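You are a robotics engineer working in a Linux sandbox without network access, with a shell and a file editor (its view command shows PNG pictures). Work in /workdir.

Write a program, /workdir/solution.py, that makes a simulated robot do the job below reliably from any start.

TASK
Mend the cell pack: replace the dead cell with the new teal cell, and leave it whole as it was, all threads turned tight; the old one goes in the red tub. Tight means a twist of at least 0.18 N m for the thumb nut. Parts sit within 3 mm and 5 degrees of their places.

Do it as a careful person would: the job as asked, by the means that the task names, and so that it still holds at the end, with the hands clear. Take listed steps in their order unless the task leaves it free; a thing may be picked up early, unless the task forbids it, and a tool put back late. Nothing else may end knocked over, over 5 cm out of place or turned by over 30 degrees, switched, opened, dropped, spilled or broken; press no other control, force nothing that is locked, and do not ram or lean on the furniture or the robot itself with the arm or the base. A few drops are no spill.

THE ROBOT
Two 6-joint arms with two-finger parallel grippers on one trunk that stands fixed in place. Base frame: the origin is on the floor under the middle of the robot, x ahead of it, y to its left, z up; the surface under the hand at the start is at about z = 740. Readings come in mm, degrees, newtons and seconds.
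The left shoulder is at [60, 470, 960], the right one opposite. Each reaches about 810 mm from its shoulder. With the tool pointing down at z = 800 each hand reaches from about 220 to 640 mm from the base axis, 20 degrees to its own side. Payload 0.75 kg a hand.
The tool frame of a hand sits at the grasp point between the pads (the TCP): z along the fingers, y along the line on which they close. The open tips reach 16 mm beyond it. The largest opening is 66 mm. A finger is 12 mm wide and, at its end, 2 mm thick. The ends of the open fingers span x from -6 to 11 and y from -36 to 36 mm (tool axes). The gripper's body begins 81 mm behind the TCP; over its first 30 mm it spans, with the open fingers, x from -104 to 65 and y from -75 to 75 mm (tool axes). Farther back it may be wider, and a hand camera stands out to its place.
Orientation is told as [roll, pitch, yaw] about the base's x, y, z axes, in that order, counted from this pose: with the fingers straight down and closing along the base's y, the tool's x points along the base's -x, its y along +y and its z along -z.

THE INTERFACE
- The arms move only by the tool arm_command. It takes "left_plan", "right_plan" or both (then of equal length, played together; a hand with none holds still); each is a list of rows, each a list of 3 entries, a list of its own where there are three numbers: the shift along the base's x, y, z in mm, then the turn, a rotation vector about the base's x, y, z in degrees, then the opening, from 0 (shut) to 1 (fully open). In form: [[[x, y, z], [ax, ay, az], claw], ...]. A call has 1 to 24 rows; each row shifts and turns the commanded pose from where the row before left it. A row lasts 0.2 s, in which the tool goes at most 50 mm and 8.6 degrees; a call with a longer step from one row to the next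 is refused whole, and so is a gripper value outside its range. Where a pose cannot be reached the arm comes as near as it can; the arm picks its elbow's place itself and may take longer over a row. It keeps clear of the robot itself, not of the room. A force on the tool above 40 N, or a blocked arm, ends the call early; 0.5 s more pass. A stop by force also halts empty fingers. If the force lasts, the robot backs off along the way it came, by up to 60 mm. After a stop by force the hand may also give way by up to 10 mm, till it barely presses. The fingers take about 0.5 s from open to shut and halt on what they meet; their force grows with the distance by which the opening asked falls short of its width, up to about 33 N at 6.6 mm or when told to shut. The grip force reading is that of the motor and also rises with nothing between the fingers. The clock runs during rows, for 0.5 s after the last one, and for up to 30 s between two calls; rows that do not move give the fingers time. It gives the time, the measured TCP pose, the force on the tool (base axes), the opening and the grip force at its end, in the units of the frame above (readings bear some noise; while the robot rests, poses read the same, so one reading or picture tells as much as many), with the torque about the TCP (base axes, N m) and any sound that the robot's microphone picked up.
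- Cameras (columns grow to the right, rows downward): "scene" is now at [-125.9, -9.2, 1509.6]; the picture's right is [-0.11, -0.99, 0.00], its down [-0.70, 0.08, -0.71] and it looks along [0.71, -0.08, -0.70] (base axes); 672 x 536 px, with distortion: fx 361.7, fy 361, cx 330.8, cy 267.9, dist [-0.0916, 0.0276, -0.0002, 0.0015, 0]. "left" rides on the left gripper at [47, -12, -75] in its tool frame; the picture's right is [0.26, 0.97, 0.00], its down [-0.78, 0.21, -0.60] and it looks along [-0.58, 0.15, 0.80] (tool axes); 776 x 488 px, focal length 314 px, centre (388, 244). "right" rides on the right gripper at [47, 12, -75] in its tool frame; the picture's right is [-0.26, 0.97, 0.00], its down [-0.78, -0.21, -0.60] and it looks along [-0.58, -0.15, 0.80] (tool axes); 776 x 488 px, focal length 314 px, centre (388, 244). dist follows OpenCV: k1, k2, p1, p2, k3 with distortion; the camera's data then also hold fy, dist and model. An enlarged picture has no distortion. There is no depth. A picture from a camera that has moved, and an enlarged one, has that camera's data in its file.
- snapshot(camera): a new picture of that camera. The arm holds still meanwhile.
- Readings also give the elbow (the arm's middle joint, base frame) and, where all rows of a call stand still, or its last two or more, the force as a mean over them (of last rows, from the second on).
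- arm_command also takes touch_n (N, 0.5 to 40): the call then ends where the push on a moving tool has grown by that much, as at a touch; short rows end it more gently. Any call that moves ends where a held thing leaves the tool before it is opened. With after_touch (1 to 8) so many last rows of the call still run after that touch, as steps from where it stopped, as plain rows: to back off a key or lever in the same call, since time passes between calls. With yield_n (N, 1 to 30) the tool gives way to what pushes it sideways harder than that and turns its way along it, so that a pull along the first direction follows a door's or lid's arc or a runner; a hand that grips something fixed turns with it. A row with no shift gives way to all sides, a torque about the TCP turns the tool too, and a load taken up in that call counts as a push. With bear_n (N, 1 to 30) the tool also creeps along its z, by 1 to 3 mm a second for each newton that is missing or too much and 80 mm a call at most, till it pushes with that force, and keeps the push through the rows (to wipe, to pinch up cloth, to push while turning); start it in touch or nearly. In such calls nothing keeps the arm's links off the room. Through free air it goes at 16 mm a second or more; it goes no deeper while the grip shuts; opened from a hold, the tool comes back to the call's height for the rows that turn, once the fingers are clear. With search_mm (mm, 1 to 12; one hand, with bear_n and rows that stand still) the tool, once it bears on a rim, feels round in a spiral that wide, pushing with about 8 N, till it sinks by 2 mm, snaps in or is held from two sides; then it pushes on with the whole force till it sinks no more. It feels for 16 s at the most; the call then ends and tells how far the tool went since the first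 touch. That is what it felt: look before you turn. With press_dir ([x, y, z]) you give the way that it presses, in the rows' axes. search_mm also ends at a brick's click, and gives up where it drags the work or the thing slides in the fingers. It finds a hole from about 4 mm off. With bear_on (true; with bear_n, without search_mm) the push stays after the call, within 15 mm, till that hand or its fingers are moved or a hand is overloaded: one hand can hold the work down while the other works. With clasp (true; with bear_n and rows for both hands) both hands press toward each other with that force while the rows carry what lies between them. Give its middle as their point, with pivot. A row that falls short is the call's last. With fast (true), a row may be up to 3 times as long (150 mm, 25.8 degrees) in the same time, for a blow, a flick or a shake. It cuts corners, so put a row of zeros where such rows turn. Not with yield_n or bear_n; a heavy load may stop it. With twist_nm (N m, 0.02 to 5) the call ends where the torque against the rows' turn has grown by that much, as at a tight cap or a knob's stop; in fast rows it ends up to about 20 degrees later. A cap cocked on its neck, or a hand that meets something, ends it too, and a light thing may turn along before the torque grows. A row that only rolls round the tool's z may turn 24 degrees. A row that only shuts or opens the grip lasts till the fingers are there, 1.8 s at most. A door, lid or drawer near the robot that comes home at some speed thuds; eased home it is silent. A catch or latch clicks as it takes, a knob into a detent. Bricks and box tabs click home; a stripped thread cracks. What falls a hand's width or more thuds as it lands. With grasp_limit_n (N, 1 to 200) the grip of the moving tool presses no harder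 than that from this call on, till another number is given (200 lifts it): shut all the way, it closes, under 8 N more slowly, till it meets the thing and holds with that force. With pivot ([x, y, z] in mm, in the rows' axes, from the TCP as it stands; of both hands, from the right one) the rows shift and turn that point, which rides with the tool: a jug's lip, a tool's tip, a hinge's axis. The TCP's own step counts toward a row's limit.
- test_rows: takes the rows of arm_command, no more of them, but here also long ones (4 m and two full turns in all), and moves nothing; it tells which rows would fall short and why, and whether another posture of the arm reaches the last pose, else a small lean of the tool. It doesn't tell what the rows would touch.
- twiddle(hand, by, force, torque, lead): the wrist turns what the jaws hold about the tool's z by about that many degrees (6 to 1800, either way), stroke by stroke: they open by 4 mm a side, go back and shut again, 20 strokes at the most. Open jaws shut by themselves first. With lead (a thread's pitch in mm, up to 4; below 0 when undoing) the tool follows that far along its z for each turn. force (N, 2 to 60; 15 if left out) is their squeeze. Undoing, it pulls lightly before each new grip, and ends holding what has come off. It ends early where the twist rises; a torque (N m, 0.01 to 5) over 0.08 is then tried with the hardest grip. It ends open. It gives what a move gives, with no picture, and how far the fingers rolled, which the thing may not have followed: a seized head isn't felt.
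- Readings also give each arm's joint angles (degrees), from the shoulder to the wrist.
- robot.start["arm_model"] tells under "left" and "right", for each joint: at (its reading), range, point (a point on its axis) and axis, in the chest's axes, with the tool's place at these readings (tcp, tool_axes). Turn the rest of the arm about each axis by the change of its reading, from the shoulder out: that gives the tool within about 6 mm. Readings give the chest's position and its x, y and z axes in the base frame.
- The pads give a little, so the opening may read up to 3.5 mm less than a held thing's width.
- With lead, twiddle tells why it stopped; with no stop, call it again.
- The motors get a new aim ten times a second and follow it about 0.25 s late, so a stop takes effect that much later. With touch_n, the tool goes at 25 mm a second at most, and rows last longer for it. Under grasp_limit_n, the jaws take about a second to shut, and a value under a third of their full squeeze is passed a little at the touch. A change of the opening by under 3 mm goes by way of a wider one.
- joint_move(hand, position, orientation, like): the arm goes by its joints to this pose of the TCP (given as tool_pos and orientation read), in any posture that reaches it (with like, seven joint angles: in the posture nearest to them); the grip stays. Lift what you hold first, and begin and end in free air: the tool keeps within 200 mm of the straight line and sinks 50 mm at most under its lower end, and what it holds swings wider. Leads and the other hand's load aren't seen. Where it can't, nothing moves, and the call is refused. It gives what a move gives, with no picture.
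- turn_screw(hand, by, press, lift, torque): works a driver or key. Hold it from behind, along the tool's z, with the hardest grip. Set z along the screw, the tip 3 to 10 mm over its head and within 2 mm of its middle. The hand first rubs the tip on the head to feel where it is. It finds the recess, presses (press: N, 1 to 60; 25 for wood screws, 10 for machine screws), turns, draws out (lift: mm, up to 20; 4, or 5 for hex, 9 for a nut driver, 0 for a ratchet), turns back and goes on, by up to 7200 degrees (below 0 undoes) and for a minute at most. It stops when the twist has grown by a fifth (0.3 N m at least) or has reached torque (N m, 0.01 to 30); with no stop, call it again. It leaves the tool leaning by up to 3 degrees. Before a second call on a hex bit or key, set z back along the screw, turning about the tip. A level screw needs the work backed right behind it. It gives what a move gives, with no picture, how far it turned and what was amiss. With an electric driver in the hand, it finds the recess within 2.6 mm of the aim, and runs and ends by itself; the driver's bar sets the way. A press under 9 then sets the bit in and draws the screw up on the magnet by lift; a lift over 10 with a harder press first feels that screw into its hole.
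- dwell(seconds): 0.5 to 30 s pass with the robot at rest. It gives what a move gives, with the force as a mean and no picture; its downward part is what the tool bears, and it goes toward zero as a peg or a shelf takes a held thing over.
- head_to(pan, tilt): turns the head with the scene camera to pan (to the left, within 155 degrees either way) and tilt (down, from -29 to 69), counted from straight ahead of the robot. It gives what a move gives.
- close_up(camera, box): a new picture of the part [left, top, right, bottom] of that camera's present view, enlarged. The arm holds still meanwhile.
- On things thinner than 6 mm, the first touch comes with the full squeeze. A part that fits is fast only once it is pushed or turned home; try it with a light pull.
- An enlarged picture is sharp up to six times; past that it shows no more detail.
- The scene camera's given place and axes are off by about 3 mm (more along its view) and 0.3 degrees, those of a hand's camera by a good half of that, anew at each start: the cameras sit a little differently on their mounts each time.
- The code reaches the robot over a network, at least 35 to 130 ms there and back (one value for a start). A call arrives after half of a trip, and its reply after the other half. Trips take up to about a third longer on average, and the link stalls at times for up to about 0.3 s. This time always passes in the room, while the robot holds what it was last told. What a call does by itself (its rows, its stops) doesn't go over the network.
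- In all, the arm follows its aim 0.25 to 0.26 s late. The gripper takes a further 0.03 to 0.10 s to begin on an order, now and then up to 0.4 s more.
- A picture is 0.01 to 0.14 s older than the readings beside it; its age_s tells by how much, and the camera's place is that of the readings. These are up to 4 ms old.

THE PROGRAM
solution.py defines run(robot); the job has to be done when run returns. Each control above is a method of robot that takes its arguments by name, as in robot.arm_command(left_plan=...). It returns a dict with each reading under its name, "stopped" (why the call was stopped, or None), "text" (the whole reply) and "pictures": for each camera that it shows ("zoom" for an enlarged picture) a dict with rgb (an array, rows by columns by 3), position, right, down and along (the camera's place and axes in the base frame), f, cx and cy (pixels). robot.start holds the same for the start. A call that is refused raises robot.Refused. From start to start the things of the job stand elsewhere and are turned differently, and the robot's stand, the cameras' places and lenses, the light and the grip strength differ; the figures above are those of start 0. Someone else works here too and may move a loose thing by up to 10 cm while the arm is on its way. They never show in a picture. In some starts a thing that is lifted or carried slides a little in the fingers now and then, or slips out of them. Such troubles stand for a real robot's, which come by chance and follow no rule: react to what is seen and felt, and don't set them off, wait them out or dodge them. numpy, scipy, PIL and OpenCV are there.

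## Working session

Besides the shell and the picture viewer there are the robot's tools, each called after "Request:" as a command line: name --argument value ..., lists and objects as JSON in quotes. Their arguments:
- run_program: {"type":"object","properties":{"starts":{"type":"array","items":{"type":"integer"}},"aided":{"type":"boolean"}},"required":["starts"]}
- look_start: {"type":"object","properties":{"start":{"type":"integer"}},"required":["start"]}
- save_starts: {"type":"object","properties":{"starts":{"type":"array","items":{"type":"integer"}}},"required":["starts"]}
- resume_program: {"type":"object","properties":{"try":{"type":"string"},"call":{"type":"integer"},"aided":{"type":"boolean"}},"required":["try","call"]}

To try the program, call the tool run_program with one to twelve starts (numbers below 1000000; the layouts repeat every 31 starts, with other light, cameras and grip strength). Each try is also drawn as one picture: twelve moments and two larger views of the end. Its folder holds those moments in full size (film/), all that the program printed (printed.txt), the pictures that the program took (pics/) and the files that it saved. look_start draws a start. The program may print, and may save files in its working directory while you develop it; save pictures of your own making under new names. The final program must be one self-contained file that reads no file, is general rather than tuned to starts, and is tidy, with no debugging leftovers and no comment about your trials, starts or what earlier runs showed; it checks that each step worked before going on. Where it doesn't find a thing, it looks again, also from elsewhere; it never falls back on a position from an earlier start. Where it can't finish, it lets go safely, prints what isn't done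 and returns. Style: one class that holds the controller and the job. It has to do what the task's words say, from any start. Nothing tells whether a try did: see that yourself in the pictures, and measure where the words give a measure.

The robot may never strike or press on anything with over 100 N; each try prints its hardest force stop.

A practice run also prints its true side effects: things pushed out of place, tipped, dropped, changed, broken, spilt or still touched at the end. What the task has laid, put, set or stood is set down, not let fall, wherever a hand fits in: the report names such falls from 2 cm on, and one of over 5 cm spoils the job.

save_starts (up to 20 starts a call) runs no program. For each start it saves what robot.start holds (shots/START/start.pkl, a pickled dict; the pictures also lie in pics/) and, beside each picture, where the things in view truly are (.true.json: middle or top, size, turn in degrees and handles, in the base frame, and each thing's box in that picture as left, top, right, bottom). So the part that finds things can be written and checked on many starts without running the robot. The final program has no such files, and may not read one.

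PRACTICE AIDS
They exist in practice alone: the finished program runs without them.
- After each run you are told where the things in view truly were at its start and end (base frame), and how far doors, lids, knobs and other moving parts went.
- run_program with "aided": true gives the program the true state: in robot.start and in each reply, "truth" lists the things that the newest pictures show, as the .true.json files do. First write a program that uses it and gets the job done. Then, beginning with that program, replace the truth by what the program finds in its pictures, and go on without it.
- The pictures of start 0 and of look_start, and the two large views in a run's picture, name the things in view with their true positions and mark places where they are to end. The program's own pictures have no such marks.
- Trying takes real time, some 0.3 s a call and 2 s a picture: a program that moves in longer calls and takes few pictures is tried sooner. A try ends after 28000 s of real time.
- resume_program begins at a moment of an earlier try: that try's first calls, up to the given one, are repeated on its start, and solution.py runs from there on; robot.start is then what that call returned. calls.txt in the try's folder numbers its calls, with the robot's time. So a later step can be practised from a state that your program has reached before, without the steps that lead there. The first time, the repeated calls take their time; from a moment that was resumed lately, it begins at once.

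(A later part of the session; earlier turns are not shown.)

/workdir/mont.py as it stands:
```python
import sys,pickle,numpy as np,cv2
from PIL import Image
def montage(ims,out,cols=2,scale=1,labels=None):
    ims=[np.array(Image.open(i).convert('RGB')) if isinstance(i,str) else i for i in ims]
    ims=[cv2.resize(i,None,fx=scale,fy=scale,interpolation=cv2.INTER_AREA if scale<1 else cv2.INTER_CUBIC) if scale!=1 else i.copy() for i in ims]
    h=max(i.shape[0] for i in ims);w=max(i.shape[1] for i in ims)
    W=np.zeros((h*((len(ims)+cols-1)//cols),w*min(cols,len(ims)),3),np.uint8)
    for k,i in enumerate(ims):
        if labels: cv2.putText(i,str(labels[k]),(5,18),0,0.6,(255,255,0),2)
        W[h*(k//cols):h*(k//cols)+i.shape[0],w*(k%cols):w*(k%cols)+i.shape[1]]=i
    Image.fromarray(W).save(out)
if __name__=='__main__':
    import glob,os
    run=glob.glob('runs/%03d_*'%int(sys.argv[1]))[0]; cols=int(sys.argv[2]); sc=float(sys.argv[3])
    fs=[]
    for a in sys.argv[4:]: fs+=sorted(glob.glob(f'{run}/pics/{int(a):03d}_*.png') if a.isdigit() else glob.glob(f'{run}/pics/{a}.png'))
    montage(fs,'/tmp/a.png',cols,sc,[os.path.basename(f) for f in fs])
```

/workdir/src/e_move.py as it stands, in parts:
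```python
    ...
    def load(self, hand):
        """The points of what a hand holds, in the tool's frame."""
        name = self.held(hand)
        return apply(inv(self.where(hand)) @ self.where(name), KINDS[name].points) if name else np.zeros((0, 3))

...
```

```bash
cd /workdir && ./br 25; ls runs/025_start5; ./lg 25_29 | awk '/MARK 12/,0' | grep -v "^ fit" | head -90
```

```text
== 025_start0
MARK 6 take off the cover 224 t 445.9
 ! 241 arm_command stopped in row 1 (left hand): the force on the tool passed its limit at 40 N (the readings are from after the stop); the commanded 
the left arm was stopped in row 1 (left hand): the force on the tool passed its limit at 40 N (the readings are from after the stop); the commanded po
MARK 7 take off the board 242 t 476.9
 raise RuntimeError("there is no room for the %s" % name)
RuntimeError: there is no room for the board
MARK end 254 t 492.5
cpu 37.357091004
== 025_start1
MARK 16 put the pack back 509 t 1009.0
the pack does not slide to its place; trying again
the pack does not slide to its place; trying again
the pack does not slide to its place; trying again
the pack does not slide to its place; trying again
the pack does not slide to its place; trying again
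the pack does not slide to its place; trying again
 raise RuntimeError(str(mishap))
RuntimeError: the pack does not slide to its place
MARK end 923 t 1559.4
cpu 103.997020036
== 025_start29
MARK 15 tighten the second nut 453 t 874.0
the jaws have missed the second nut; trying again
MARK end 561 t 1097.9
cpu 55.588145994
== 025_start5
MARK 5 take off the second nut 82 t 210.9
the jaws have missed the second nut; trying again
MARK 11 fit the cover 273 t 580.2
the pack is not where it was; trying again
the pack is not where it was; trying again
the pack is not where it was; trying again
the pack is not where it was; trying again
the pack is not where it was; trying again
the pack is not where it was; trying again
 raise RuntimeError(str(mishap))
RuntimeError: the pack is not where it was
MARK end 503 t 1305.5
cpu 525.748274682
calls.txt
film
film.png
fits
log.txt
moves.pkl
pics
printed.txt
solution.py
state_0.pkl
state_10.pkl
state_157.pkl
state_174.pkl
state_18.pkl
state_195.pkl
state_218.pkl
state_251.pkl
state_273.pkl
state_35.pkl
state_503.pkl
state_82.pkl
views
MARK 12 fit the first nut 344 t 642.2
 settle 351 0 [-0.2 -0.3 0.6] [-0.2 -0.3 0.6 -0.1 -0.5 0.1]
 approach 351 left first nut [457. 248. 758.] yaw -60 lean 0 [28. 39. 93. 3. 50. -33.] 0.4s
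 seize 352 24.4 32.7 0.0s
 settle 359 2 [-0.2 -0.5 -2.5] [-0. -0.1 0.6 -1. 0.5 0.]
 dip 362 [0.27 1.79 10.92 1.17 -1.78] 0.0s
 rub 363 [0.33 -1.2 9.56 -0.04 -0.3] 0.1s
 settle 365 2 [0.3 0.2 -2.3] [-0.2 0.6 -1.1 -0.8 0. -0.2]
 dip 368 [-0.66 -0.58 6.27 2.26 -0.18] 0.0s
MARK 13 tighten the first nut 371 t 684.5
 settle 375 0 [-0.5 0.2 -1.6] [-0.5 0.2 -1.6 0. 0.2 0.]
 approach 375 left first nut [321. 236. 863.] yaw -27 lean 0 [41. 10. 117. 3. 54. 12.] 0.6s
 roll 377 [-96.3 0.7 124.6] J6 164 Mz 0.0 o 39.8 0.0s
 settle 377 4 [-0.4 -0.6 -3.3] [-0.7 1.2 -0.2 -1.7 -0.9 0.2]
 roll 383 [-93.6 0. 122.3] J6 -163 Mz 0.05 o 23.7 0.0s
 roll 384 [-94. 0.8 122.3] J6 164 Mz 0.02 o 39.5 0.0s
 settle 384 3 [-1.8 1.2 -1.8] [-0. 1. -0. -1.8 -0.8 -0.2]
 roll 389 [-94.9 -0.6 120.9] J6 -163 Mz 0.09 o 23.8 0.0s
 roll 390 [-93.4 -0.3 121.7] J6 164 Mz -0.02 o 39.7 0.0s
 settle 390 4 [-1.2 2.4 -2.2] [-0.2 0.7 -0.6 -1.4 -0.2 -0.2]
 roll 396 [-94.4 -1.3 120.9] J6 -163 Mz -0.01 o 23.7 0.0s
 roll 397 [-94.6 -0.2 120.6] J6 164 Mz 0.04 o 39.5 0.0s
 roll 399 [-95.6 -0.5 119.6] J6 -163 Mz 0.11 o 23.6 0.0s
 roll 400 [-94.9 -0.3 120.1] J6 164 Mz 0.0 o 39.5 0.0s
 roll 402 [-94.7 -1.2 118.9] J6 -164 Mz 0.04 o 23.1 0.0s
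 roll 403 [-95.4 -0.1 118.4] J6 164 Mz 0.03 o 40.1 0.0s
 roll 405 [-96.4 -0.5 117.2] J6 -163 Mz 0.12 o 23.2 0.0s
 roll 406 [-95.8 -0. 117.] J6 164 Mz -0.03 o 40.3 0.0s
 ! 408 arm_command stopped in row 19 (left hand): the torque grew by the amount asked; the commanded pose is now the measured one []
 roll 408 [-98.1 0.5 116.5] J6 -78 Mz -0.14 o 23.0 0.0s
 roll 409 [-98.2 0.7 113.4] J6 165 Mz 0.03 o 39.9 0.0s
 settle 409 9 [0.6 -2.2 3.1] [0.7 -0.4 0.7 0.7 1.3 -0.6]
 ! 420 arm_command stopped in row 4 (left hand): the torque grew by the amount asked; the commanded pose is now the measured one []
 roll 420 [-97.6 -1.6 114.3] J6 132 Mz -0.34 o 23.7 0.0s
MARK 14 fit the second nut 423 t 824.2
 settle 430 0 [-0. -0.2 1.2] [-0. -0.2 1.2 0.7 -0.4 -0.7]
 approach 430 left second nut [443. 308. 758.] yaw -44 lean 1 [21. 33. 104. 4. 44. -25.] 0.4s
 seize 431 24.4 32.8 0.0s
 settle 438 10 [2.7 -3.2 -0.7] [2.8 -3.4 3.1 0.6 1.2 -0.6]
 dip 449 [-3.61 -0.15 10.93 -0.47 -1.66] 0.2s
 rub 450 [-3.74 -2.6 5.55 0.55 0.63] 0.1s
MARK 15 tighten the second nut 453 t 874.0
 settle 457 5 [1.7 -1.5 1.5] [0.4 0.2 -0.5 0.9 -0.6 0.2]
 approach 462 left second nut [421. 75. 863.] yaw -58 lean 1 [46. 42. 63. 4. 76. -13.] 0.6s
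 roll 464 [93.6 0.9 125.3] J6 166 Mz 0.0 o 40.0 0.0s
 settle 464 2 [0.6 -2.5 -3.6] [-0.4 -0.5 -0.4 -0.5 -0.3 -0.1]
 roll 468 [94.3 -0.4 123.7] J6 -161 Mz 0.04 o 24.4 0.0s
 roll 469 [94.3 1.7 123.1] J6 166 Mz 0.05 o 40.0 0.0s
 settle 469 8 [-0.5 -2.3 -2.4] [-0.3 0.4 1. -1.8 -0.1 -0.1]
 roll 479 [98.7 -2.2 123.1] J6 -161 Mz 0.07 o 23.7 0.0s
 roll 480 [98. 0.3 122.9] J6 166 Mz -0.03 o 39.4 0.0s
 settle 480 5 [-1.4 1.5 -3.1] [-0.1 0.7 -0.3 -0.9 -0.2 -0.1]
 roll 487 [96.5 -1. 121.4] J6 -161 Mz 0.05 o 23.8 0.0s
 roll 488 [97.5 0.4 121.9] J6 166 Mz 0.06 o 39.4 0.0s
 settle 488 1 [-1.1 1.1 -3.] [-0.5 0.3 0.2 -1.3 -0.3 -0.]
 roll 491 [96.4 0.1 119.7] J6 -161 Mz 0.06 o 23.6 0.0s
 roll 492 [96.8 0.4 116.3] J6 166 Mz -0.02 o 39.8 0.0s
 roll 494 [96.2 -0.7 119.2] J6 -161 Mz 0.06 o 23.8 0.0s
 roll 495 [96.2 -0.1 118.2] J6 166 Mz -0.05 o 40.0 0.0s
 roll 497 [95.9 -0.1 119.9] J6 -161 Mz 0.05 o 23.5 0.0s
 roll 498 [96.8 0.1 120.3] J6 166 Mz 0.05 o 40.0 0.0s
 settle 498 1 [-0.6 0.6 -3.8] [-0.8 0.1 0.3 -0.5 -0.1 -0.3]
 ! 501 arm_command stopped in row 21 (left hand): the torque grew by the amount asked; the commanded pose is now the measured one []
 roll 501 [97. -1.2 117.1] J6 -102 Mz -0.21 o 23.6 0.0s
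 roll 502 [92.1 8.4 114.6] J6 167 Mz 0.0 o 39.4 0.0s
 settle 502 10 [-5. -7.8 1.9] [-5.6 -4.7 1.3 2.7 1.8 -0.6]
 roll 514 [95.3 2.4 116.7] J6 -159 Mz 0.0 o 0.0 0.0s
the jaws have missed the second nut; trying again
 settle 521 10 [6.1 2.4 2.9] [0.8 0.5 0.7 1.3 -1. -0.1]
 approach 531 left second nut [400. 50. 857.] yaw -65 lean 2 [49. 44. 61. 4. 76. -17.] 1.4s
 roll 533 [95. -1. 117.7] J6 167 Mz 0.0 o 39.9 0.0s
 ! 535 arm_command stopped in row 3 (left hand): the torque grew by the amount asked; the commanded pose is now the measured one []
 roll 535 [96.2 0.1 121.6] J6 164 Mz -0.28 o 23.4 0.0s
 roll 536 [95.3 -0.2 121.7] J6 168 Mz -0.04 o 39.4 0.0s
 settle 536 3 [0.5 -0.6 -5.2] [0.5 -0.2 0.4 0.8 0.5 -1.2]
 ! 541 arm_command stopped in row 4 (left hand): the torque grew by the amount asked; the commanded pose is now the measured one []
 roll 541 [94.8 -0.3 116.1] J6 160 Mz -0.33 o 23.3 0.0s
MARK 16 put the pack back 544 t 1067.4
 settle 549 6 [-3.5 1.7 2.9] [-0.5 1.3 -0.3 -0.5 0.6 -0.4]
 approach 555 left pack [360. 135. 841.] yaw -64 lean 1 [47. 28. 93. 2. 60. -17.] 0.5s
 seize 556 32.7 33.1 0.0s
MARK end 561 t 1097.9
cpu 55.588145994
```

```bash
cd /workdir && ./lg 25_5 | awk '/MARK 11/,0' | head -50; ./lg 25_0 | grep -E "MARK|best_|!" 
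```

```text
MARK 11 fit the cover 273 t 580.2
 fit 277 left cover 273 1.00 [0.3 -0.1 0. -0. 0. -0.]
 fit 279 left cover 0 0.00 [0. 0. -0. -0. -0. -0.]
 fit 279 left cover 219 0.77 [-3.2 53.4 -0. -0. -0. 8.8]
 settle 281 1 [0.8 -0.6 0.7] [-0.9 -0.2 0.5 0.2 0.3 -0.]
 approach 282 left cover [497. 512. 756.] yaw -6 lean 0 [-8. 36. 99. 7. 45. -14.] 1.4s
 seize 283 32.9 33.4 0.0s
 fit 285 left cover 287 0.55 [-4.4 0.3 -0.3 -1. -0.4 -1.2]
 fit 287 left pack 42 0.89 [-0.1 0.1 0. 0. 0. -0.2]
 fit 290 left cover 283 0.55 [-0.1 -0. 0. -0.2 0.1 0.1]
 fit 290 left pack 25 1.00 [-0. 0.2 -0. 0. -0. -0.]
 settle 290 6 [1.2 -0.6 -1.1] [-0.2 -0.2 -1.1 -0.4 -0.8 -0.2]
 dip 297 [-0.69 -0.18 14.49 -1.23 0.35] 0.1s
 rub 299 [1.42 5.5 6.04 1.68 -0.41] 0.1s
 fit 302 left pack 105 0.21 [0.3 -0.1 -0.1 -0. 0. -0.1]
 fit 302 left pack 107 0.19 [0.4 -0.1 -0.1 -0. 0. -0.2]
the pack is not where it was; trying again
 fit 308 scene pack 450 0.41 [2.6 10.8 0.1 0. -0. -4.9]
 fit 308 scene pack 547 0.46 [-2.7 -10.7 -0. -0. 0. -4.9]
 fit 308 scene pack 547 0.46 [-2.7 -10.7 -0. -0. 0. -4.9]
 fit 309 scene pack 100 0.09 [-0.8 -14.9 0.9 -0.1 -0. -1.1]
 fit 309 scene pack 521 0.46 [-0.3 -0.6 0.3 0. 0. 0.1]
 fit 309 scene pack 521 0.46 [-0.3 -0.6 0.3 0. 0. 0.1]
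 fit 310 scene pack 72 0.07 [13.5 3.2 0.5 -0. -0. -12.9]
 fit 310 scene pack 57 0.05 [-1.4 -3.5 -0.1 -0. 0. -0.2]
 fit 310 scene pack 72 0.07 [13.5 3.2 0.5 -0. -0. -12.9]
 fit 311 scene pack 57 0.07 [-20.4 -18.9 -2. -0. 0.1 0.1]
 fit 311 scene pack 64 0.07 [0.3 -20.8 -0.7 -0.1 -0. 16.2]
 fit 311 scene pack 64 0.07 [0.3 -20.8 -0.7 -0.1 -0. 16.2]
 fit 315 scene pack 442 0.41 [4.4 10.7 -0.1 0. -0. -7.6]
 fit 315 scene pack 530 0.45 [-4.4 -10.6 -0.2 -0. 0. -7.6]
 fit 315 scene pack 530 0.45 [-4.4 -10.6 -0.2 -0. 0. -7.6]
 fit 316 scene pack 121 0.12 [4.6 -13.4 1.2 -0.1 -0. 1.2]
 fit 316 scene pack 520 0.46 [-0.1 -0.2 0.1 0. 0. 0.1]
 fit 316 scene pack 520 0.46 [-0.1 -0.2 0.1 0. 0. 0.1]
 fit 320 scene pack 449 0.41 [1. 9.2 -0. 0. -0.1 -7.3]
 fit 320 scene pack 544 0.46 [-1.1 -9.1 -0.2 -0. 0.1 -7.3]
 fit 320 scene pack 544 0.46 [-1.1 -9.1 -0.2 -0. 0.1 -7.3]
 fit 321 scene pack 121 0.11 [-6. -12.8 1.1 -0.1 -0. 1.2]
 fit 321 scene pack 521 0.46 [-0.3 -0.2 0. 0. 0.1 0.2]
 fit 321 scene pack 521 0.46 [-0.3 -0.2 0. 0. 0.1 0.2]
 fit 322 scene pack 58 0.08 [-13.4 -28.9 -3.7 -0.2 0.2 -1.5]
 fit 322 scene pack 52 0.07 [16.6 -14.5 -4.3 -0.1 -0.2 -7.9]
 fit 322 scene pack 58 0.08 [-13.4 -28.9 -3.7 -0.2 0.2 -1.5]
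 fit 326 scene pack 93 0.09 [-12.8 -15.8 0.9 -0.1 0. 3.]
 fit 326 scene pack 487 0.46 [-3.1 0.3 -0.4 0. -0. 0.6]
 fit 326 scene pack 487 0.46 [-3.1 0.3 -0.4 0. -0. 0.6]
 fit 327 scene pack 106 0.11 [-6.8 -4. 0.2 -0. 0. -2.2]
 fit 327 scene pack 75 0.09 [5.7 7.2 1.5 0.1 -0.1 -8.3]
 fit 327 scene pack 106 0.11 [-6.8 -4. 0.2 -0. 0. -2.2]
MARK 0 find the things 0 t 0.0
MARK 1 pick out the dead cell 10 t 11.7
MARK 2 bring the pack within reach 18 t 34.4
 best_for_pack 18 [-70. 70. 0. 0. 0. 0.] 0.7s
MARK 3 bring the new cell within reach 30 t 53.6
 best_spot 30 right new cell 0.7 [350. 115. 740.] yaw -165 lean 0 0.4s
 best_spot 47 right new cell 0.7 [350. 130. 740.] yaw -165 lean 0 0.4s
MARK 4 take off the first nut 58 t 105.0
 best_spot 127 left first nut 0.9 [350. 55. 740.] yaw -105 lean 0 1.1s
MARK 5 take off the second nut 135 t 265.6
 best_spot 214 left second nut 2.1 [560. 325. 740.] yaw 60 lean 0 3.2s
MARK 6 take off the cover 224 t 445.9
 best_spot 235 left cover 4.2 [365. 265. 740.] yaw -90 lean 0 0.3s
 ! 241 arm_command stopped in row 1 (left hand): the force on the tool passed its limit at 40 N (the readings are from after the stop); the commanded pose is now the meas
MARK 7 take off the board 242 t 476.9
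 best_spot 254 left board inf None 0.3s
MARK end 254 t 492.5
```

```bash
cd /workdir && ls runs/025_start5/fits | sed -n '/^0285/,/^0309/p'; python3 -c "
from mont import montage
import glob
f=['runs/025_start5/fits/'+x for x in ['0285_cover.jpg','0287_pack.jpg','0290_cover.jpg','0290_pack.jpg','0302_pack.jpg','0308_pack.jpg']]
montage(f,'/tmp/a.png',2,1.0)"
```

```text
0285_cover.jpg
0287_pack.jpg
0290_cover.jpg
0290_pack.jpg
0302_pack.jpg
0308_pack.jpg
0309_pack.jpg
```

View /tmp/a.png

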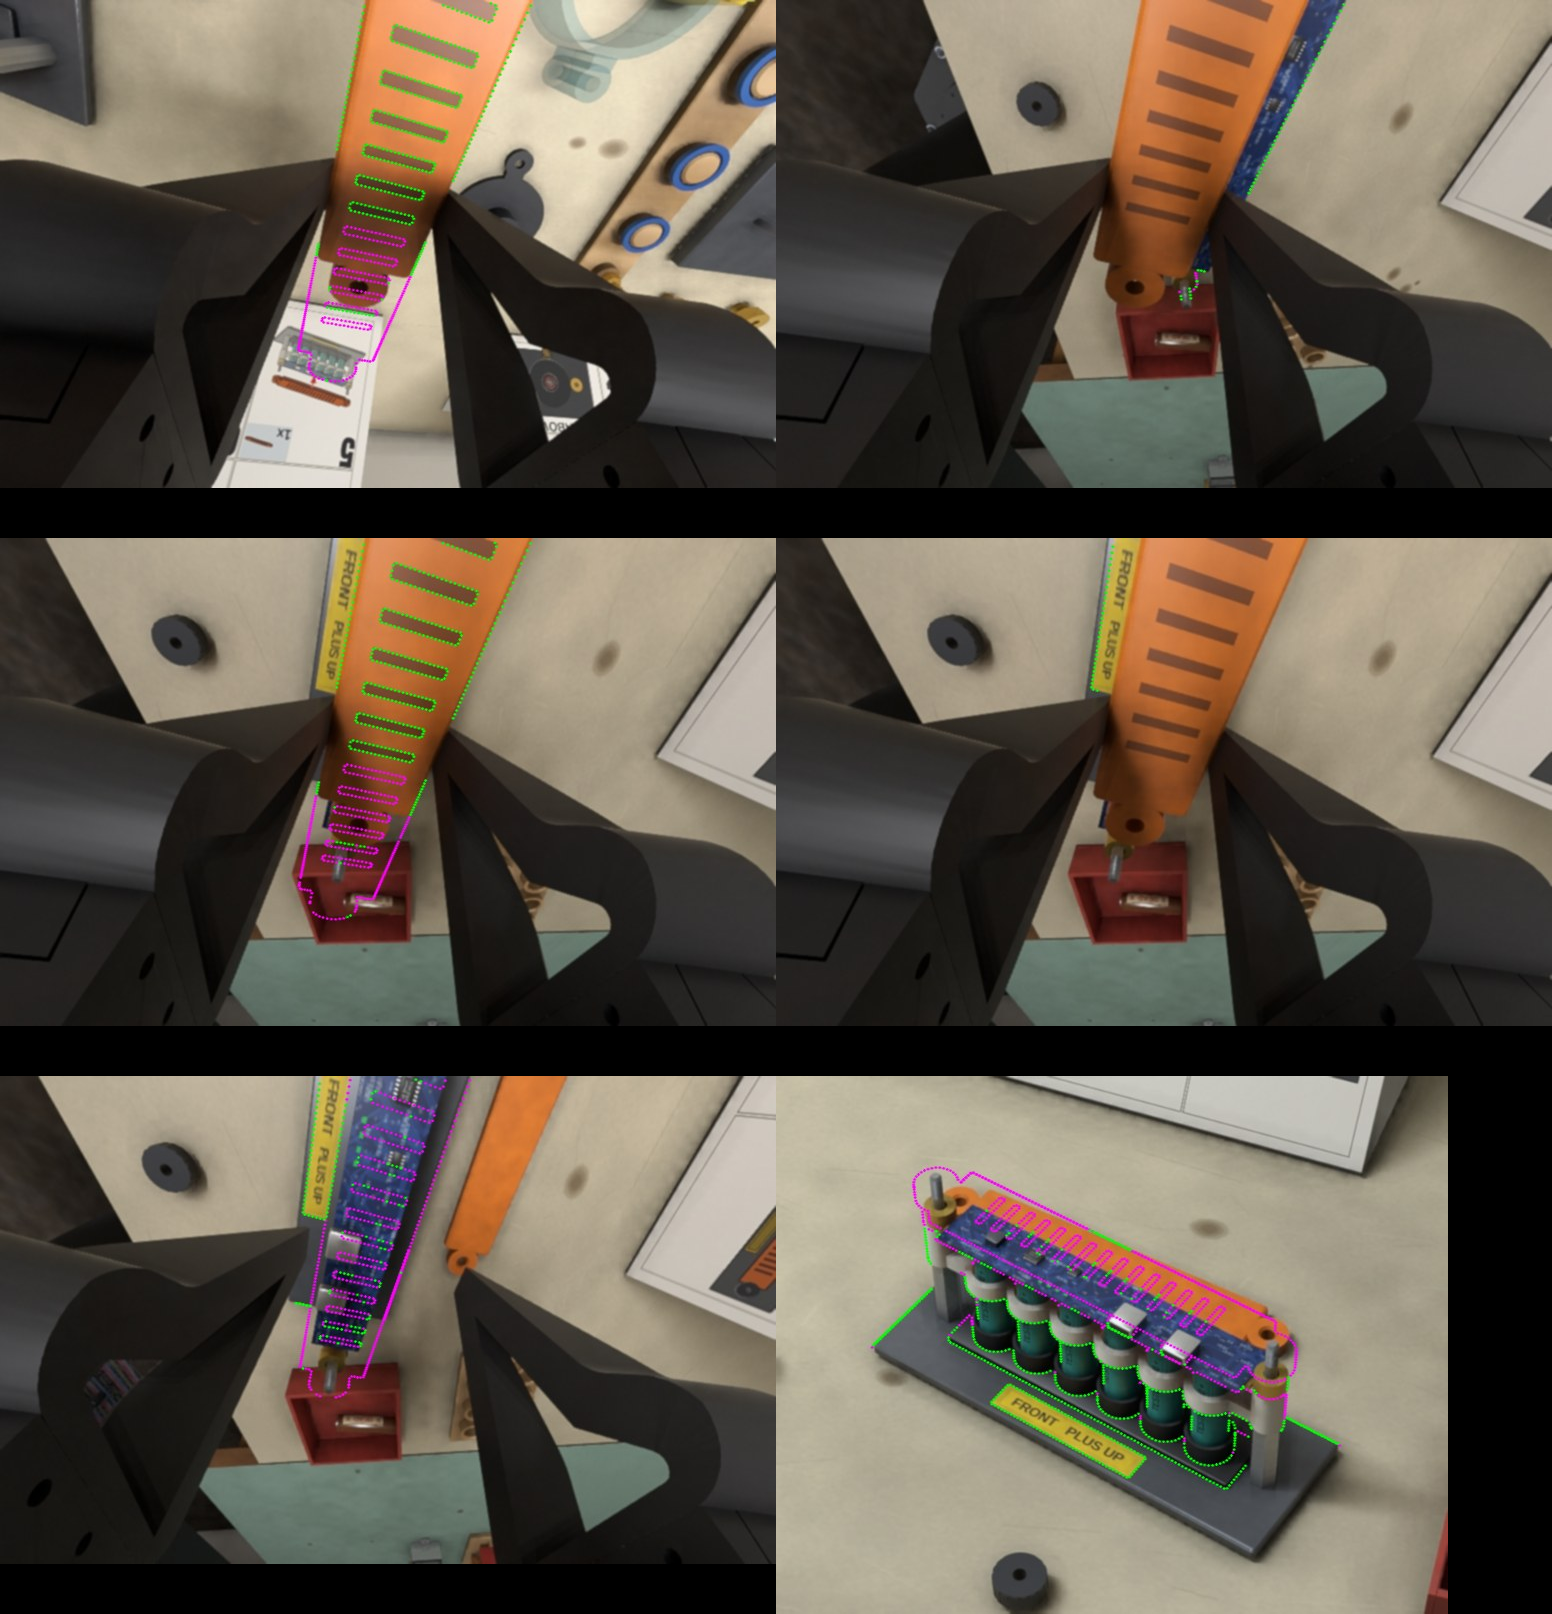

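```bash
cd /workdir && python3 -c "
import pickle,numpy as np
np.set_printoptions(precision=2,suppress=True,linewidth=200)
L=pickle.load(open('runs/025_start29/moves.pkl','rb'))
for n,h,mode,k,aim,ang,off in L:
    if 434<=n<=450 or 499<=n<=516: print(n,mode,k,ang,aim-ang,off)
"; grep -E "^ *(501|502|503|504) " runs/025_start29/calls.txt | cut -c1-300; ls runs/025_start29/fits | sed -n '/^04[5-9]/,/^053/p'
```

```text
434 None 17 [46.17 40.12 61.09  2.57 79.3  79.12] [ 0.17  0.59 -3.67  0.26  2.38 -2.03] [ 0.18  0.04 -1.49  0.05  1.39 -1.34]
436 None 3 [46.21 40.36 60.79  2.58 79.27 79.29] [-0.26  0.83 -4.07  0.56  2.75 -2.91] [ 0.13  0.27 -1.74  0.13  1.59 -1.57]
437 None 4 [46.05 41.74 62.5   2.76 76.34 78.97] [-0.1   0.53 -2.7   0.38  2.09 -2.6 ] [ 0.13  0.27 -1.74  0.13  1.59 -1.57]
439 settle 4 [46.03 41.78 62.85  2.74 74.95 79.  ] [ 0.15 -1.27 -2.33  0.16  1.74 -2.37] [ 0.13  0.43 -1.99  0.13  1.76 -1.57]
440 settle 4 [46.04 41.76 63.31  2.67 74.52 78.91] [ 0.12 -1.23 -2.46  0.44  1.83 -2.39] [ 0.13  0.43 -1.99  0.13  1.79 -1.66]
441 settle 4 [46.17 40.76 63.92  2.5  74.04 78.8 ] [ 0.   -1.89 -2.59  0.61  1.84 -2.37] [ 0.13  0.43 -1.99  0.16  1.83 -1.74]
442 settle 4 [46.18 40.59 64.85  2.4  72.81 78.9 ] [ 0.12  0.64 -2.92  0.3   2.43 -2.41] [ 0.13  0.52 -1.99  0.21  1.86 -1.8 ]
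443 settle 4 [46.18 40.75 65.3   2.44 72.49 79.03] [ 0.13 -1.24 -2.44  0.17  1.84 -2.54] [ 0.13  0.6  -1.99  0.21  1.97 -1.86]
444 settle 4 [46.2  40.16 65.73  2.41 71.83 78.89] [ 0.11 -2.14 -2.41  0.24  2.02 -2.45] [ 0.13  0.6  -1.99  0.21  1.98 -1.93]
445 settle 4 [46.17 40.11 66.39  2.49 71.35 78.76] [ 0.15 -1.   -2.65  0.12  2.06 -2.38] [ 0.13  0.63 -1.99  0.21  2.02 -1.98]
446 settle 4 [46.2  39.6  66.68  2.48 70.79 78.82] [ 0.1  -2.11 -2.28  0.21  1.92 -2.55] [ 0.13  0.63 -1.99  0.21  2.06 -2.01]
447 settle 4 [46.23 39.57 67.45  2.36 70.21 79.19] [ 0.1  -0.98 -2.75  0.33  2.18 -2.92] [ 0.13  0.66 -1.99  0.21  2.06 -2.06]
448 settle 4 [46.24 40.47 65.62  2.21 72.61 79.09] [ 0.12  0.36 -3.15  0.35  2.21 -2.77] [ 0.13  0.66 -1.99  0.21  2.11 -2.16]
449 None 8 [46.24 40.57 65.63  2.18 72.64 79.1 ] [ 0.11  1.04 -2.58  0.36  2.17 -2.43] [ 0.13  0.68 -2.09  0.21  2.1  -2.22]
450 None 23 [46.32 42.67 62.8   2.66 75.59 78.44] [-0.29 -2.09 -2.27  0.41  1.59 -2.65] [ 0.13  0.68 -2.09  0.21  2.1  -2.22]
499 settle 4 [ 46.4   43.44  61.97   2.52  75.97 166.12] [ 0.13 -0.2  -2.11  0.43  0.97 -2.71] [ 0.11  0.32 -2.29  0.34  1.01 -2.41]
500 None 1 [ 46.42  43.48  61.72   2.49  75.99 166.08] [ 0.09 -1.41 -2.04  0.37  0.99 -2.37] [ 0.11  0.3  -2.29  0.34  1.01 -2.41]
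501 None 24 [  46.35   43.28   62.08    3.2    75.87 -101.51] [ 0.11 -1.37 -2.29  0.34  1.01 -2.41] [ 0.11  0.3  -2.29  0.34  1.01 -2.41]
502 None 16 [ 45.74  42.13  64.74   1.82  73.57 167.39] [ 0.71 -0.21 -4.95  1.72  3.32 -3.39] [ 0.11  0.3  -2.29  0.34  1.01 -2.41]
503 settle 4 [ 45.45  41.31  66.24   2.77  71.13 168.4 ] [ 0.4  -2.04 -3.79  2.04  2.81 -4.35] [ 0.11  0.3  -2.29  0.34  1.01 -2.41]
504 settle 4 [ 45.97  40.43  67.82   1.57  69.21 169.69] [ 0.68 -1.86 -3.88  1.69  3.64 -4.71] [ 0.11  0.39 -2.29  0.49  1.16 -2.56]
505 settle 4 [ 45.7   41.07  66.42   2.4   71.15 168.59] [ 0.44  1.17 -4.9   2.04  4.05 -4.53] [ 0.17  0.5  -2.29  0.49  1.31 -2.71]
506 settle 4 [ 45.96  40.3   67.9    1.6   69.29 168.83] [ 0.89 -0.25 -3.92  1.44  3.32 -3.89] [ 0.17  0.65 -2.44  0.64  1.46 -2.86]
507 settle 4 [ 45.64  41.39  65.84   2.59  71.76 168.19] [ 0.57  1.01 -4.48  2.03  3.6  -4.44] [ 0.25  0.65 -2.44  0.64  1.46 -2.98]
508 settle 4 [ 45.98  40.89  66.78   1.61  70.67 169.11] [ 0.88 -0.41 -3.52  1.76  2.7  -4.58] [ 0.25  0.76 -2.59  0.79  1.61 -3.13]
509 settle 4 [ 45.68  40.39  67.95   2.38  68.83 167.8 ] [ 0.62 -0.4  -3.77  2.28  3.81 -4.2 ] [ 0.32  0.76 -2.59  0.79  1.61 -3.28]
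510 settle 4 [ 46.01  41.49  65.56   1.48  72.15 169.11] [ 1.    1.   -4.3   1.84  3.47 -4.31] [ 0.32  0.76 -2.59  0.94  1.76 -3.39]
511 settle 4 [ 45.77  41.13  66.32   2.16  71.12 167.97] [ 0.63 -0.46 -3.5   2.58  2.94 -4.56] [ 0.39  0.85 -2.74  0.94  1.91 -3.54]
512 settle 4 [ 45.36  40.66  67.39   3.41  69.72 167.12] [ 0.81 -0.34 -3.8   2.09  3.74 -4.3 ] [ 0.39  0.85 -2.74  1.09  1.91 -3.66]
513 None 1 [ 45.33  40.51  67.7    3.39  69.31 167.4 ] [ 0.42 -0.67 -3.06  1.24  2.47 -4.01] [ 0.39  0.85 -2.74  1.22  2.06 -3.73]
514 None 24 [  45.84   40.56   67.25    3.5    70.12 -159.03] [-0.09 -0.71 -2.6   1.13  1.66 -4.97] [ 0.39  0.85 -2.74  1.22  2.06 -3.73]
515 None 2 [  45.85   40.58   67.26    3.82   70.13 -159.78] [-0.09 -0.73 -2.62  0.81  1.65 -4.22] [ 0.39  0.85 -2.74  1.22  2.06 -3.73]
516 None 4 [  46.14   38.4    65.11    3.8    74.9  -159.12] [-0.08 -2.03 -4.07  1.09  2.6  -4.09] [ 0.39  0.85 -2.74  1.22  2.06 -3.73]
501 993.7 s arm_command
502 997.7 s arm_command
503 999.1 s arm_command
504 1000.5 s arm_command
0453_pack.jpg
0453_second_nut.jpg
0456_pack.jpg
0456_second_nut.jpg
0519_pack.jpg
0519_second_nut.jpg
0544_pack.jpg
0544_second_nut.jpg
0548_pack.jpg
0561_pack.jpg
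```

```bash
cd /workdir && python3 -c "
import pickle,numpy as np
np.set_printoptions(precision=2,suppress=True,linewidth=200)
for s in (29,1,5,0):
  L=pickle.load(open('runs/025_start%d/moves.pkl'%s,'rb'))
  print(s)
  for n,h,mode,k,aim,ang,off in [l for l in L if l[1]=='left' and l[0]<520][::(12 if s==29 else 40)]:
    print(n,mode,k,ang.round(),aim-ang,off)
"; ./lg 25_29 | grep -E "MARK|!" | cut -c1-100
```

```text
29
2 None 21 [-25. -27. 115.   1.  92. -25.] [ 0.54 -0.72 -0.7  -0.5   0.55  0.67] [0. 0. 0. 0. 0. 0.]
28 None 2 [ 44.  26.  96.   3.  58. -15.] [ 0.09 -0.7  -1.53 -0.47  1.18  0.21] [ 0.12  0.6  -1.44 -0.22  1.14  0.15]
69 None 1 [  41.   11.  117.    2.   53. -164.] [-0.11 -0.77 -0.5   0.51  0.05 -0.5 ] [ 0.23  0.46 -1.39 -0.24  1.18  0.21]
81 None 1 [  41.   10.  117.    3.   53. -164.] [ 0.04 -0.76 -0.74 -0.05  0.3  -0.23] [ 0.23  0.46 -1.39 -0.24  1.18  0.21]
96 None 7 [28. 34. 95.  2. 50. 28.] [-0.03 -0.13 -0.98 -0.28  1.38  0.27] [ 0.19  0.35 -1.25 -0.16  1.04  0.24]
111 settle 4 [  46.   44.   62.    2.   77. -163.] [ 0.04 -0.41 -1.03  0.21  0.22  0.19] [ 0.14  0.4  -1.55 -0.2   1.32  0.24]
123 None 1 [  47.   44.   60.    1.   79. -163.] [ 0.14 -1.65 -0.87  0.15  0.07  0.18] [ 0.14  0.03 -1.32  0.04  0.53  0.15]
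135 settle 4 [  47.   44.   60.    2.   77. -163.] [ 0.1  -3.19  0.23 -0.21 -0.49  0.18] [ 0.11 -0.13 -1.21  0.1   0.32  0.05]
147 None 1 [  47.   44.   60.    2.   78. -163.] [ 0.05 -1.83 -0.86  0.12  0.09 -0.2 ] [ 0.09 -0.14 -1.02  0.16  0.06 -0.03]
159 None 16 [  47.   43.   60.    1.   78. -163.] [ 0.06 -1.51 -0.86  0.24  0.08 -0.71] [ 0.09 -0.16 -1.01  0.12 -0.06 -0.03]
171 settle 4 [  47.   44.   59.    2.   79. -163.] [ 0.06 -0.25 -0.82  0.13  0.33 -0.21] [ 0.08 -0.13 -0.94  0.13 -0.09 -0.06]
186 None 10 [ 21.  17. 100.   4.  63. -26.] [ 0.29 -2.03 -0.85 -0.58  0.84  0.75] [ 0.08  0.01 -0.93  0.2   0.1  -0.04]
201 None 2 [ 44.  22.  91.   3.  67. -15.] [ 0.1  -2.23 -1.78 -0.18  1.15  0.23] [ 0.14  0.13 -1.14 -0.06  0.83  0.21]
218 None 2 [ 44.  28.  95.   3.  58. -15.] [ 0.07 -0.09 -1.05 -0.52  1.01  0.69] [ 0.18  0.18 -1.25 -0.15  0.85  0.36]
234 None 3 [ 44.  28.  89.   3.  64. -15.] [ 0.23 -0.17 -0.61 -0.46  0.56  0.72] [ 0.11  0.09 -1.17 -0.03  1.12  0.11]
251 None 5 [ 61.  56.  48.  32.  28. -37.] [ 0.07 -2.79 -2.45 -2.17  1.36  2.33] [ 0.12  0.47 -1.55 -1.03  0.93  1.11]
268 None 8 [ 45.  27.  87.   1.  68. -13.] [ 0.1  -0.22 -0.57 -0.22  0.51  0.23] [ 0.1   0.51 -1.69 -0.68  1.15  0.58]
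282 None 4 [ 45.  26.  85.   1.  70. -12.] [ 0.13 -2.18 -1.96 -0.3   1.38  0.06] [ 0.1   0.28 -1.47 -0.52  1.01  0.43]
296 settle 4 [ 21.  26. 119.   2.  38.  35.] [ 0.1  -0.91 -1.38 -0.25  1.9   0.26] [ 0.1   0.16 -1.42 -0.22  1.3   0.25]
311 settle 4 [ 45.  25.  91.   1.  65. -12.] [ 0.13 -1.22 -1.29 -0.29  0.63  0.26] [ 0.13  0.17 -1.35 -0.31  1.1   0.27]
326 None 6 [ 27.  51.  68.   3.  63. -49.] [ 0.2  -0.41 -0.64 -0.37  0.17  0.49] [ 0.13  0.16 -1.15 -0.35  0.8   0.36]
341 None 8 [ 44.  27.  94.   2.  60. -14.] [ 0.17  0.05 -0.16 -0.32 -0.11  0.04] [ 0.17  0.13 -1.16 -0.4   0.91  0.41]
358 None 4 [ 40.   9. 116.   2.  55.  72.] [-0.42  0.13 -0.84  0.68  1.14 -0.8 ] [ 0.09  0.13 -1.13 -0.4   0.87  0.29]
373 None 11 [ 40.   7. 115.   3.  59.  12.] [ 0.04 -1.67 -0.98 -0.35  1.13  0.31] [ 0.09  0.19 -1.17 -0.21  1.05  0.15]
386 settle 4 [ 41.  11. 115.   2.  56. 163.] [-0.46 -1.05 -0.84  0.68  0.44 -0.79] [ 0.08  0.02 -1.12  0.1   0.69  0.05]
398 None 1 [ 41.  11. 116.   2.  54. 164.] [-0.46 -1.45 -0.2   0.74  0.03 -0.74] [-0.   -0.09 -1.03  0.32  0.48 -0.13]
410 settle 4 [ 40.  10. 119.   3.  50. 166.] [-0.14 -1.79 -1.53  1.14  1.66 -2.06] [-0.   -0.09 -1.03  0.32  0.48 -0.13]
422 None 4 [ 41.   6. 116.   3.  57. 135.] [-0.03 -1.9  -2.03  0.63  1.6  -2.99] [-0.    0.11 -1.27  0.47  1.3  -1.15]
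441 settle 4 [46. 41. 64.  3. 74. 79.] [ 0.   -1.89 -2.59  0.61  1.84 -2.37] [ 0.13  0.43 -1.99  0.16  1.83 -1.74]
454 None 2 [46. 40. 61.  3. 80. 78.] [-0.05 -1.81 -3.48  0.33  2.39 -2.46] [ 0.13  0.78 -2.34  0.21  2.13 -2.22]
467 None 1 [ 46.  43.  61.   2.  78. 167.] [ 0.06 -1.   -2.24  0.24  1.13 -2.32] [ 0.13  0.65 -2.51 -0.07  1.86 -2.13]
479 None 24 [  47.   44.   60.    2.   78. -161.] [ 0.   -1.22 -1.79 -0.12  0.86 -3.28] [ 0.13  0.4  -2.37  0.26  1.15 -2.36]
491 None 24 [  47.   44.   60.    2.   78. -161.] [ 0.11 -1.55 -1.72  0.28  0.28 -2.93] [ 0.11  0.32 -2.29  0.34  1.01 -2.41]
503 settle 4 [ 45.  41.  66.   3.  71. 168.] [ 0.4  -2.04 -3.79  2.04  2.81 -4.35] [ 0.11  0.3  -2.29  0.34  1.01 -2.41]
515 None 2 [  46.   41.   67.    4.   70. -160.] [-0.09 -0.73 -2.62  0.81  1.65 -4.22] [ 0.39  0.85 -2.74  1.22  2.06 -3.73]
1
2 None 18 [-25. -27. 115.   0.  92. -25.] [ 0.22 -0.79 -1.02 -0.23  1.03  0.12] [0. 0. 0. 0. 0. 0.]
86 None 24 [ 12.  21. 100.  -0.  58. 164.] [-0.1  -0.93 -0.84  0.31  0.5   0.08] [ 0.15  0.06 -1.16 -0.05  0.97  0.25]
132 None 16 [  31.   43.   63.   -0.   75. -164.] [ 0.07 -1.56 -0.88 -0.16  0.25 -0.45] [ 0.13 -0.27 -1.04 -0.03  0.35  0.27]
181 None 8 [  2.  22.  93.  -0.  65. -31.] [ 0.25 -2.21 -1.96 -0.23  1.49  0.38] [ 0.21 -0.3  -0.86 -0.2   0.97  0.48]
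235 None 11 [53. 27. 74. -1. 79. -9.] [ 0.07 -2.22 -2.05 -0.17  1.32  0.17] [ 0.16 -0.07 -0.97 -0.35  0.87  0.58]
290 settle 4 [ 24.  28.  88.  -1.  65. -44.] [ 0.1  -0.44 -1.35 -0.34  1.61  0.24] [ 0.16 -0.09 -1.23 -0.32  1.16  0.44]
339 settle 4 [ 15.  18. 106.  -1.  57. 163.] [-0.05 -2.5  -0.06  0.1   0.2  -0.3 ] [ 0.07 -0.28 -1.03  0.12  0.69 -0.  ]
382 None 6 [ 41.  33.  96.   1.  51. -36.] [ 0.6  -0.46 -1.65 -1.02  2.17 -1.8 ] [ 0.03 -0.14 -1.32  0.4   1.27 -1.73]
428 None 16 [ 31.  41.  64.   1.  74. 166.] [-0.01 -0.81 -1.8   0.3   0.72 -2.43] [ 0.12  0.86 -2.89 -0.07  2.63 -2.67]
468 settle 4 [ 31.  43.  62.  -1.  75. 166.] [ 0.14 -2.66 -1.45  0.11  0.85 -2.84] [ 0.12  0.02 -2.13  0.23  0.92 -2.86]
508 None 4 [ 31.  39.  65.  -0.  74. 158.] [ 0.16 -2.2  -4.67  0.73  2.25 -4.91] [ 0.    0.6  -3.58  0.8   2.44 -4.08]
5
2 None 14 [-24. -27. 115.   0.  92. -24.] [-0.01 -0.89 -0.85 -0.17  1.24 -0.15] [0. 0. 0. 0. 0. 0.]
60 None 16 [  17.   30.   86.    7.   64. -164.] [ 0.07 -0.97 -0.59 -0.06  0.05 -0.42] [-0.02 -0.18 -0.83 -0.02  0.95  0.18]
106 None 24 [ 39.  39.  68.   7.  73. 163.] [-0.29 -1.48 -0.85  0.07  0.5   0.7 ] [ 0.01 -0.25 -0.81 -0.05  0.33  0.19]
151 None 7 [  8.  25. 112.   6.  41.  40.] [-0.03 -0.57  0.03  0.16  0.71  0.06] [-0.01 -0.12 -0.83  0.08  0.64  0.07]
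204 None 16 [ 31.  31.  80.   7.  70. -77.] [ 0.18 -2.93 -1.2  -0.28  0.73  0.18] [ 0.13 -0.1  -0.8  -0.35  0.7   0.28]
256 None 6 [ -9.  39.  83.   7.  58. -22.] [ 0.03 -0.45 -0.43 -0.48  0.59  0.64] [ 0.14 -0.04 -1.   -0.26  0.9   0.37]
332 None 20 [42. 17. 86.  7. 76. -2.] [ 0.32  0.07 -2.06 -0.07  1.34  0.57] [ 0.13  0.21 -1.04 -0.3   0.79  0.31]
492 None 20 [42. 17. 86.  7. 77. -2.] [ 0.27 -0.   -1.74 -0.05  1.07  0.3 ] [-0.01  0.22 -1.15 -0.3   1.01  0.12]
0
2 None 21 [-25. -26. 115.   1.  92. -25.] [ 0.67 -1.26 -0.58 -0.62  0.54  0.63] [0. 0. 0. 0. 0. 0.]
84 settle 4 [  25.   25.   95.   -4.   61. -164.] [ 0.05 -0.75 -0.55  0.2   0.03  0.18] [ 0.05 -0.25 -0.85  0.37  0.13 -0.21]
126 None 12 [25. 20. 94. -3. 63.  0.] [ 0.03 -2.05 -1.07 -0.34  1.06 -0.11] [-0.   -0.26 -0.66  0.43  0.17 -0.33]
170 None 24 [ 46.  43.  63.  -4.  74. 164.] [-0.39 -1.3  -1.28  0.09  0.63  0.46] [-0.   -0.26 -0.75  0.25  0.   -0.  ]
212 None 3 [ 45.  39.  62.  -4.  76. 164.] [-0.2  -2.77 -1.69  0.48  0.9  -0.27] [-0.02 -0.26 -0.69  0.33 -0.05 -0.04]
MARK 0 find the things 0 t 0.0
MARK 1 pick out the dead cell 10 t 11.3
MARK 2 bring the pack within reach 18 t 33.5
MARK 3 bring the new cell within reach 30 t 55.0
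MARK 4 take off the first nut 58 t 108.0
MARK 5 take off the second nut 102 t 226.5
MARK 6 take off the cover 193 t 407.6
MARK 7 take off the board 210 t 434.5
MARK 8 put the dead cell in the tub 229 t 465.2
MARK 9 fit the new cell 252 t 502.8
MARK 10 fit the board 280 t 544.5
MARK 11 fit the cover 319 t 606.3
MARK 12 fit the first nut 344 t 642.2
MARK 13 tighten the first nut 371 t 684.5
 ! 408 arm_command stopped in row 19 (left hand): the torque grew by the amount asked; the commanded
 ! 420 arm_command stopped in row 4 (left hand): the torque grew by the amount asked; the commanded 
MARK 14 fit the second nut 423 t 824.2
MARK 15 tighten the second nut 453 t 874.0
 ! 501 arm_command stopped in row 21 (left hand): the torque grew by the amount asked; the commanded
 ! 535 arm_command stopped in row 3 (left hand): the torque grew by the amount asked; the commanded 
 ! 541 arm_command stopped in row 4 (left hand): the torque grew by the amount asked; the commanded 
MARK 16 put the pack back 544 t 1067.4
MARK end 561 t 1097.9
```

```bash
cd /workdir && cat off.py | head -40; python3 -c "
import pickle,glob
for f in sorted(glob.glob('runs/025_start0/views/02[34]*.pkl')):
    d=pickle.load(open(f,'rb'))
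    t=d[2]['reading']['text']
    print(f,[l for l in t.split('\n') if not l.startswith(('left_','right_','chest'))])
" | cut -c1-700 | tail -3; grep -l joint_move runs/*/calls.txt; grep -h "  !" runs/025_start0/log.txt
```

```text
import pickle,glob,sys,numpy as np
src=''.join(open(f).read() for f in sorted(glob.glob('/workdir/src/[a-w]_*.py')))
exec(src)
np.set_printoptions(precision=2,suppress=True,linewidth=200,sign=' ',floatmode='fixed')
def rundir(n): return glob.glob('/workdir/runs/%03d_start%s'%(n if isinstance(n,tuple) else (n,'*')))[0]
def load(run,call=None):
    fs=glob.glob(rundir(run)+'/state_%s.pkl'%(call or '*'))
    m=Mender.__new__(Mender); m.__dict__.update(pickle.load(open(max(fs,key=lambda f:int(f.split('_')[-1][:-4])),'rb'))); return m
def loadview(run,call):
    cam,p,d,truth=pickle.load(open(rundir(run)+'/views/%04d.pkl'%call,'rb')); p['rgb']=cv2.imdecode(p['rgb'],1)
    m=Mender.__new__(Mender); m.__dict__.update(d); v=m.make_view(cam,p); v.rgb=p['rgb']; m.tr=truth
    return m,v
from mont import montage
def rectify(m,v,frame,z,xr,yr,k=6):
    X,Y=np.meshgrid(np.arange(xr[0],xr[1],1/k),np.arange(yr[1],yr[0],-1/k))
    p=pixels(v,apply(inv(m.eye(v))@frame,np.stack([X,Y,0*X+z],-1)))
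    im=cv2.remap(v.rgb,p.astype(np.float32),None,cv2.INTER_CUBIC)
    for x in range(int(np.ceil(xr[0]/10))*10,int(xr[1]),10):
        u=int((x-xr[0])*k); cv2.line(im,(u,0),(u,8),(255,255,0)); cv2.putText(im,str(x),(u-10,20),0,.35,(255,255,0))
        for y in range(int(np.ceil(yr[0]/10))*10,int(yr[1]),10): cv2.circle(im,(u,int((yr[1]-y)*k)),1,(255,255,0),-1)
    return im
def tune(views,name,shape,p0,free,part=None,iters=4,verbose=True):
    """views: list of (m,v); adjusts shape parameters together with each view's pose"""
    from scipy.optimize import least_squares
    p=dict(p0); part=part or name
    frames=[inv(m.eye(v))@m.where(name) for m,v in views]
    for it in range(iters):
        S=shape(p); dS=[(shape({**p,k:p[k]+1})-S) for k in free]; A=[];b=[]
        for i,(m,v) in enumerate(views):
            m.things[part].solids=S; tr=m.tracer(v,name); mk=tr(frames[i],3); e,ok=find_edges(v,frames[i],mk,(5,4,3,2.5)[min(it,3)])
            P,N,e=mk.points[ok],mk.normals[ok],e[ok]; miss=((pixels(v,apply(frames[i],P))-e)*N).sum(1); R=pixel_rates(v,frames[i],P,N)
            L=apply(inv(m.where(part))@m.where(name),P); lo,hi=S[:,1:4],S[:,4:7]; sh=(L[:,None]-lo)/np.maximum(hi-lo,1e-6)
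            onb=(np.abs(sh)<1e-4)|(np.abs(sh-1)<1e-4); ins=((sh>-1e-4)&(sh<1+1e-4)).all(2); rad=np.abs(norm(sh[...,:2]-.5,axis=2)-.5)<1e-4
            own=ins&np.where(S[:,0]>0,rad,onb.sum(2)>=2); j=own.argmax(1); has=own.any(1); s=sh[np.arange(len(j)),j]
            D=np.stack([((d[j,1:4]*(1-s)+d[j,4:7]*s)*R[:,:3]).sum(1)*has for d in dS],1)
            a=np.zeros((len(P),6*len(views))); a[:,6*i:6*i+6]=R; A.append(np.c_[D,a]); b.append(miss)
            if it==iters-1 and verbose: print('share %.2f'%((np.abs(miss)<1.2).sum()/len(ok)),len(ok),end='; ')
        A=np.vstack(A);b=np.concatenate(b);x=np.zeros(A.shape[1])
        for _ in range(8):
            w=1/(1+((A@x+b)/(1.5 if it<2 else .8))**2)**2; H=A.T@(A*w[:,None])+np.eye(len(x))*.3; x=-np.linalg.solve(H,A.T@(w*b))
runs/025_start0/views/0238.pkl ['t: 469.7', "left joints allow a turn about the tool's z of: [110.0, -230.0]", 'head pan, tilt: [15.9, 49.9]']
runs/025_start0/views/0245.pkl ['t: 480.1', "left joints allow a turn about the tool's z of: [110.0, -230.0]", 'head pan, tilt: [15.9, 49.9]', 'stops so far: 1, the hardest at 40 N']
runs/025_start0/views/0247.pkl ['t: 482.2', "left joints allow a turn about the tool's z of: [110.0, -230.0]", 'head pan, tilt: [15.9, 49.9]', 'stops so far: 1, the hardest at 40 N']
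  ! 241 arm_command stopped in row 1 (left hand): the force on the tool passed its limit at 40 N (the readings are from after the stop); the commanded pose is now the measured one []
```

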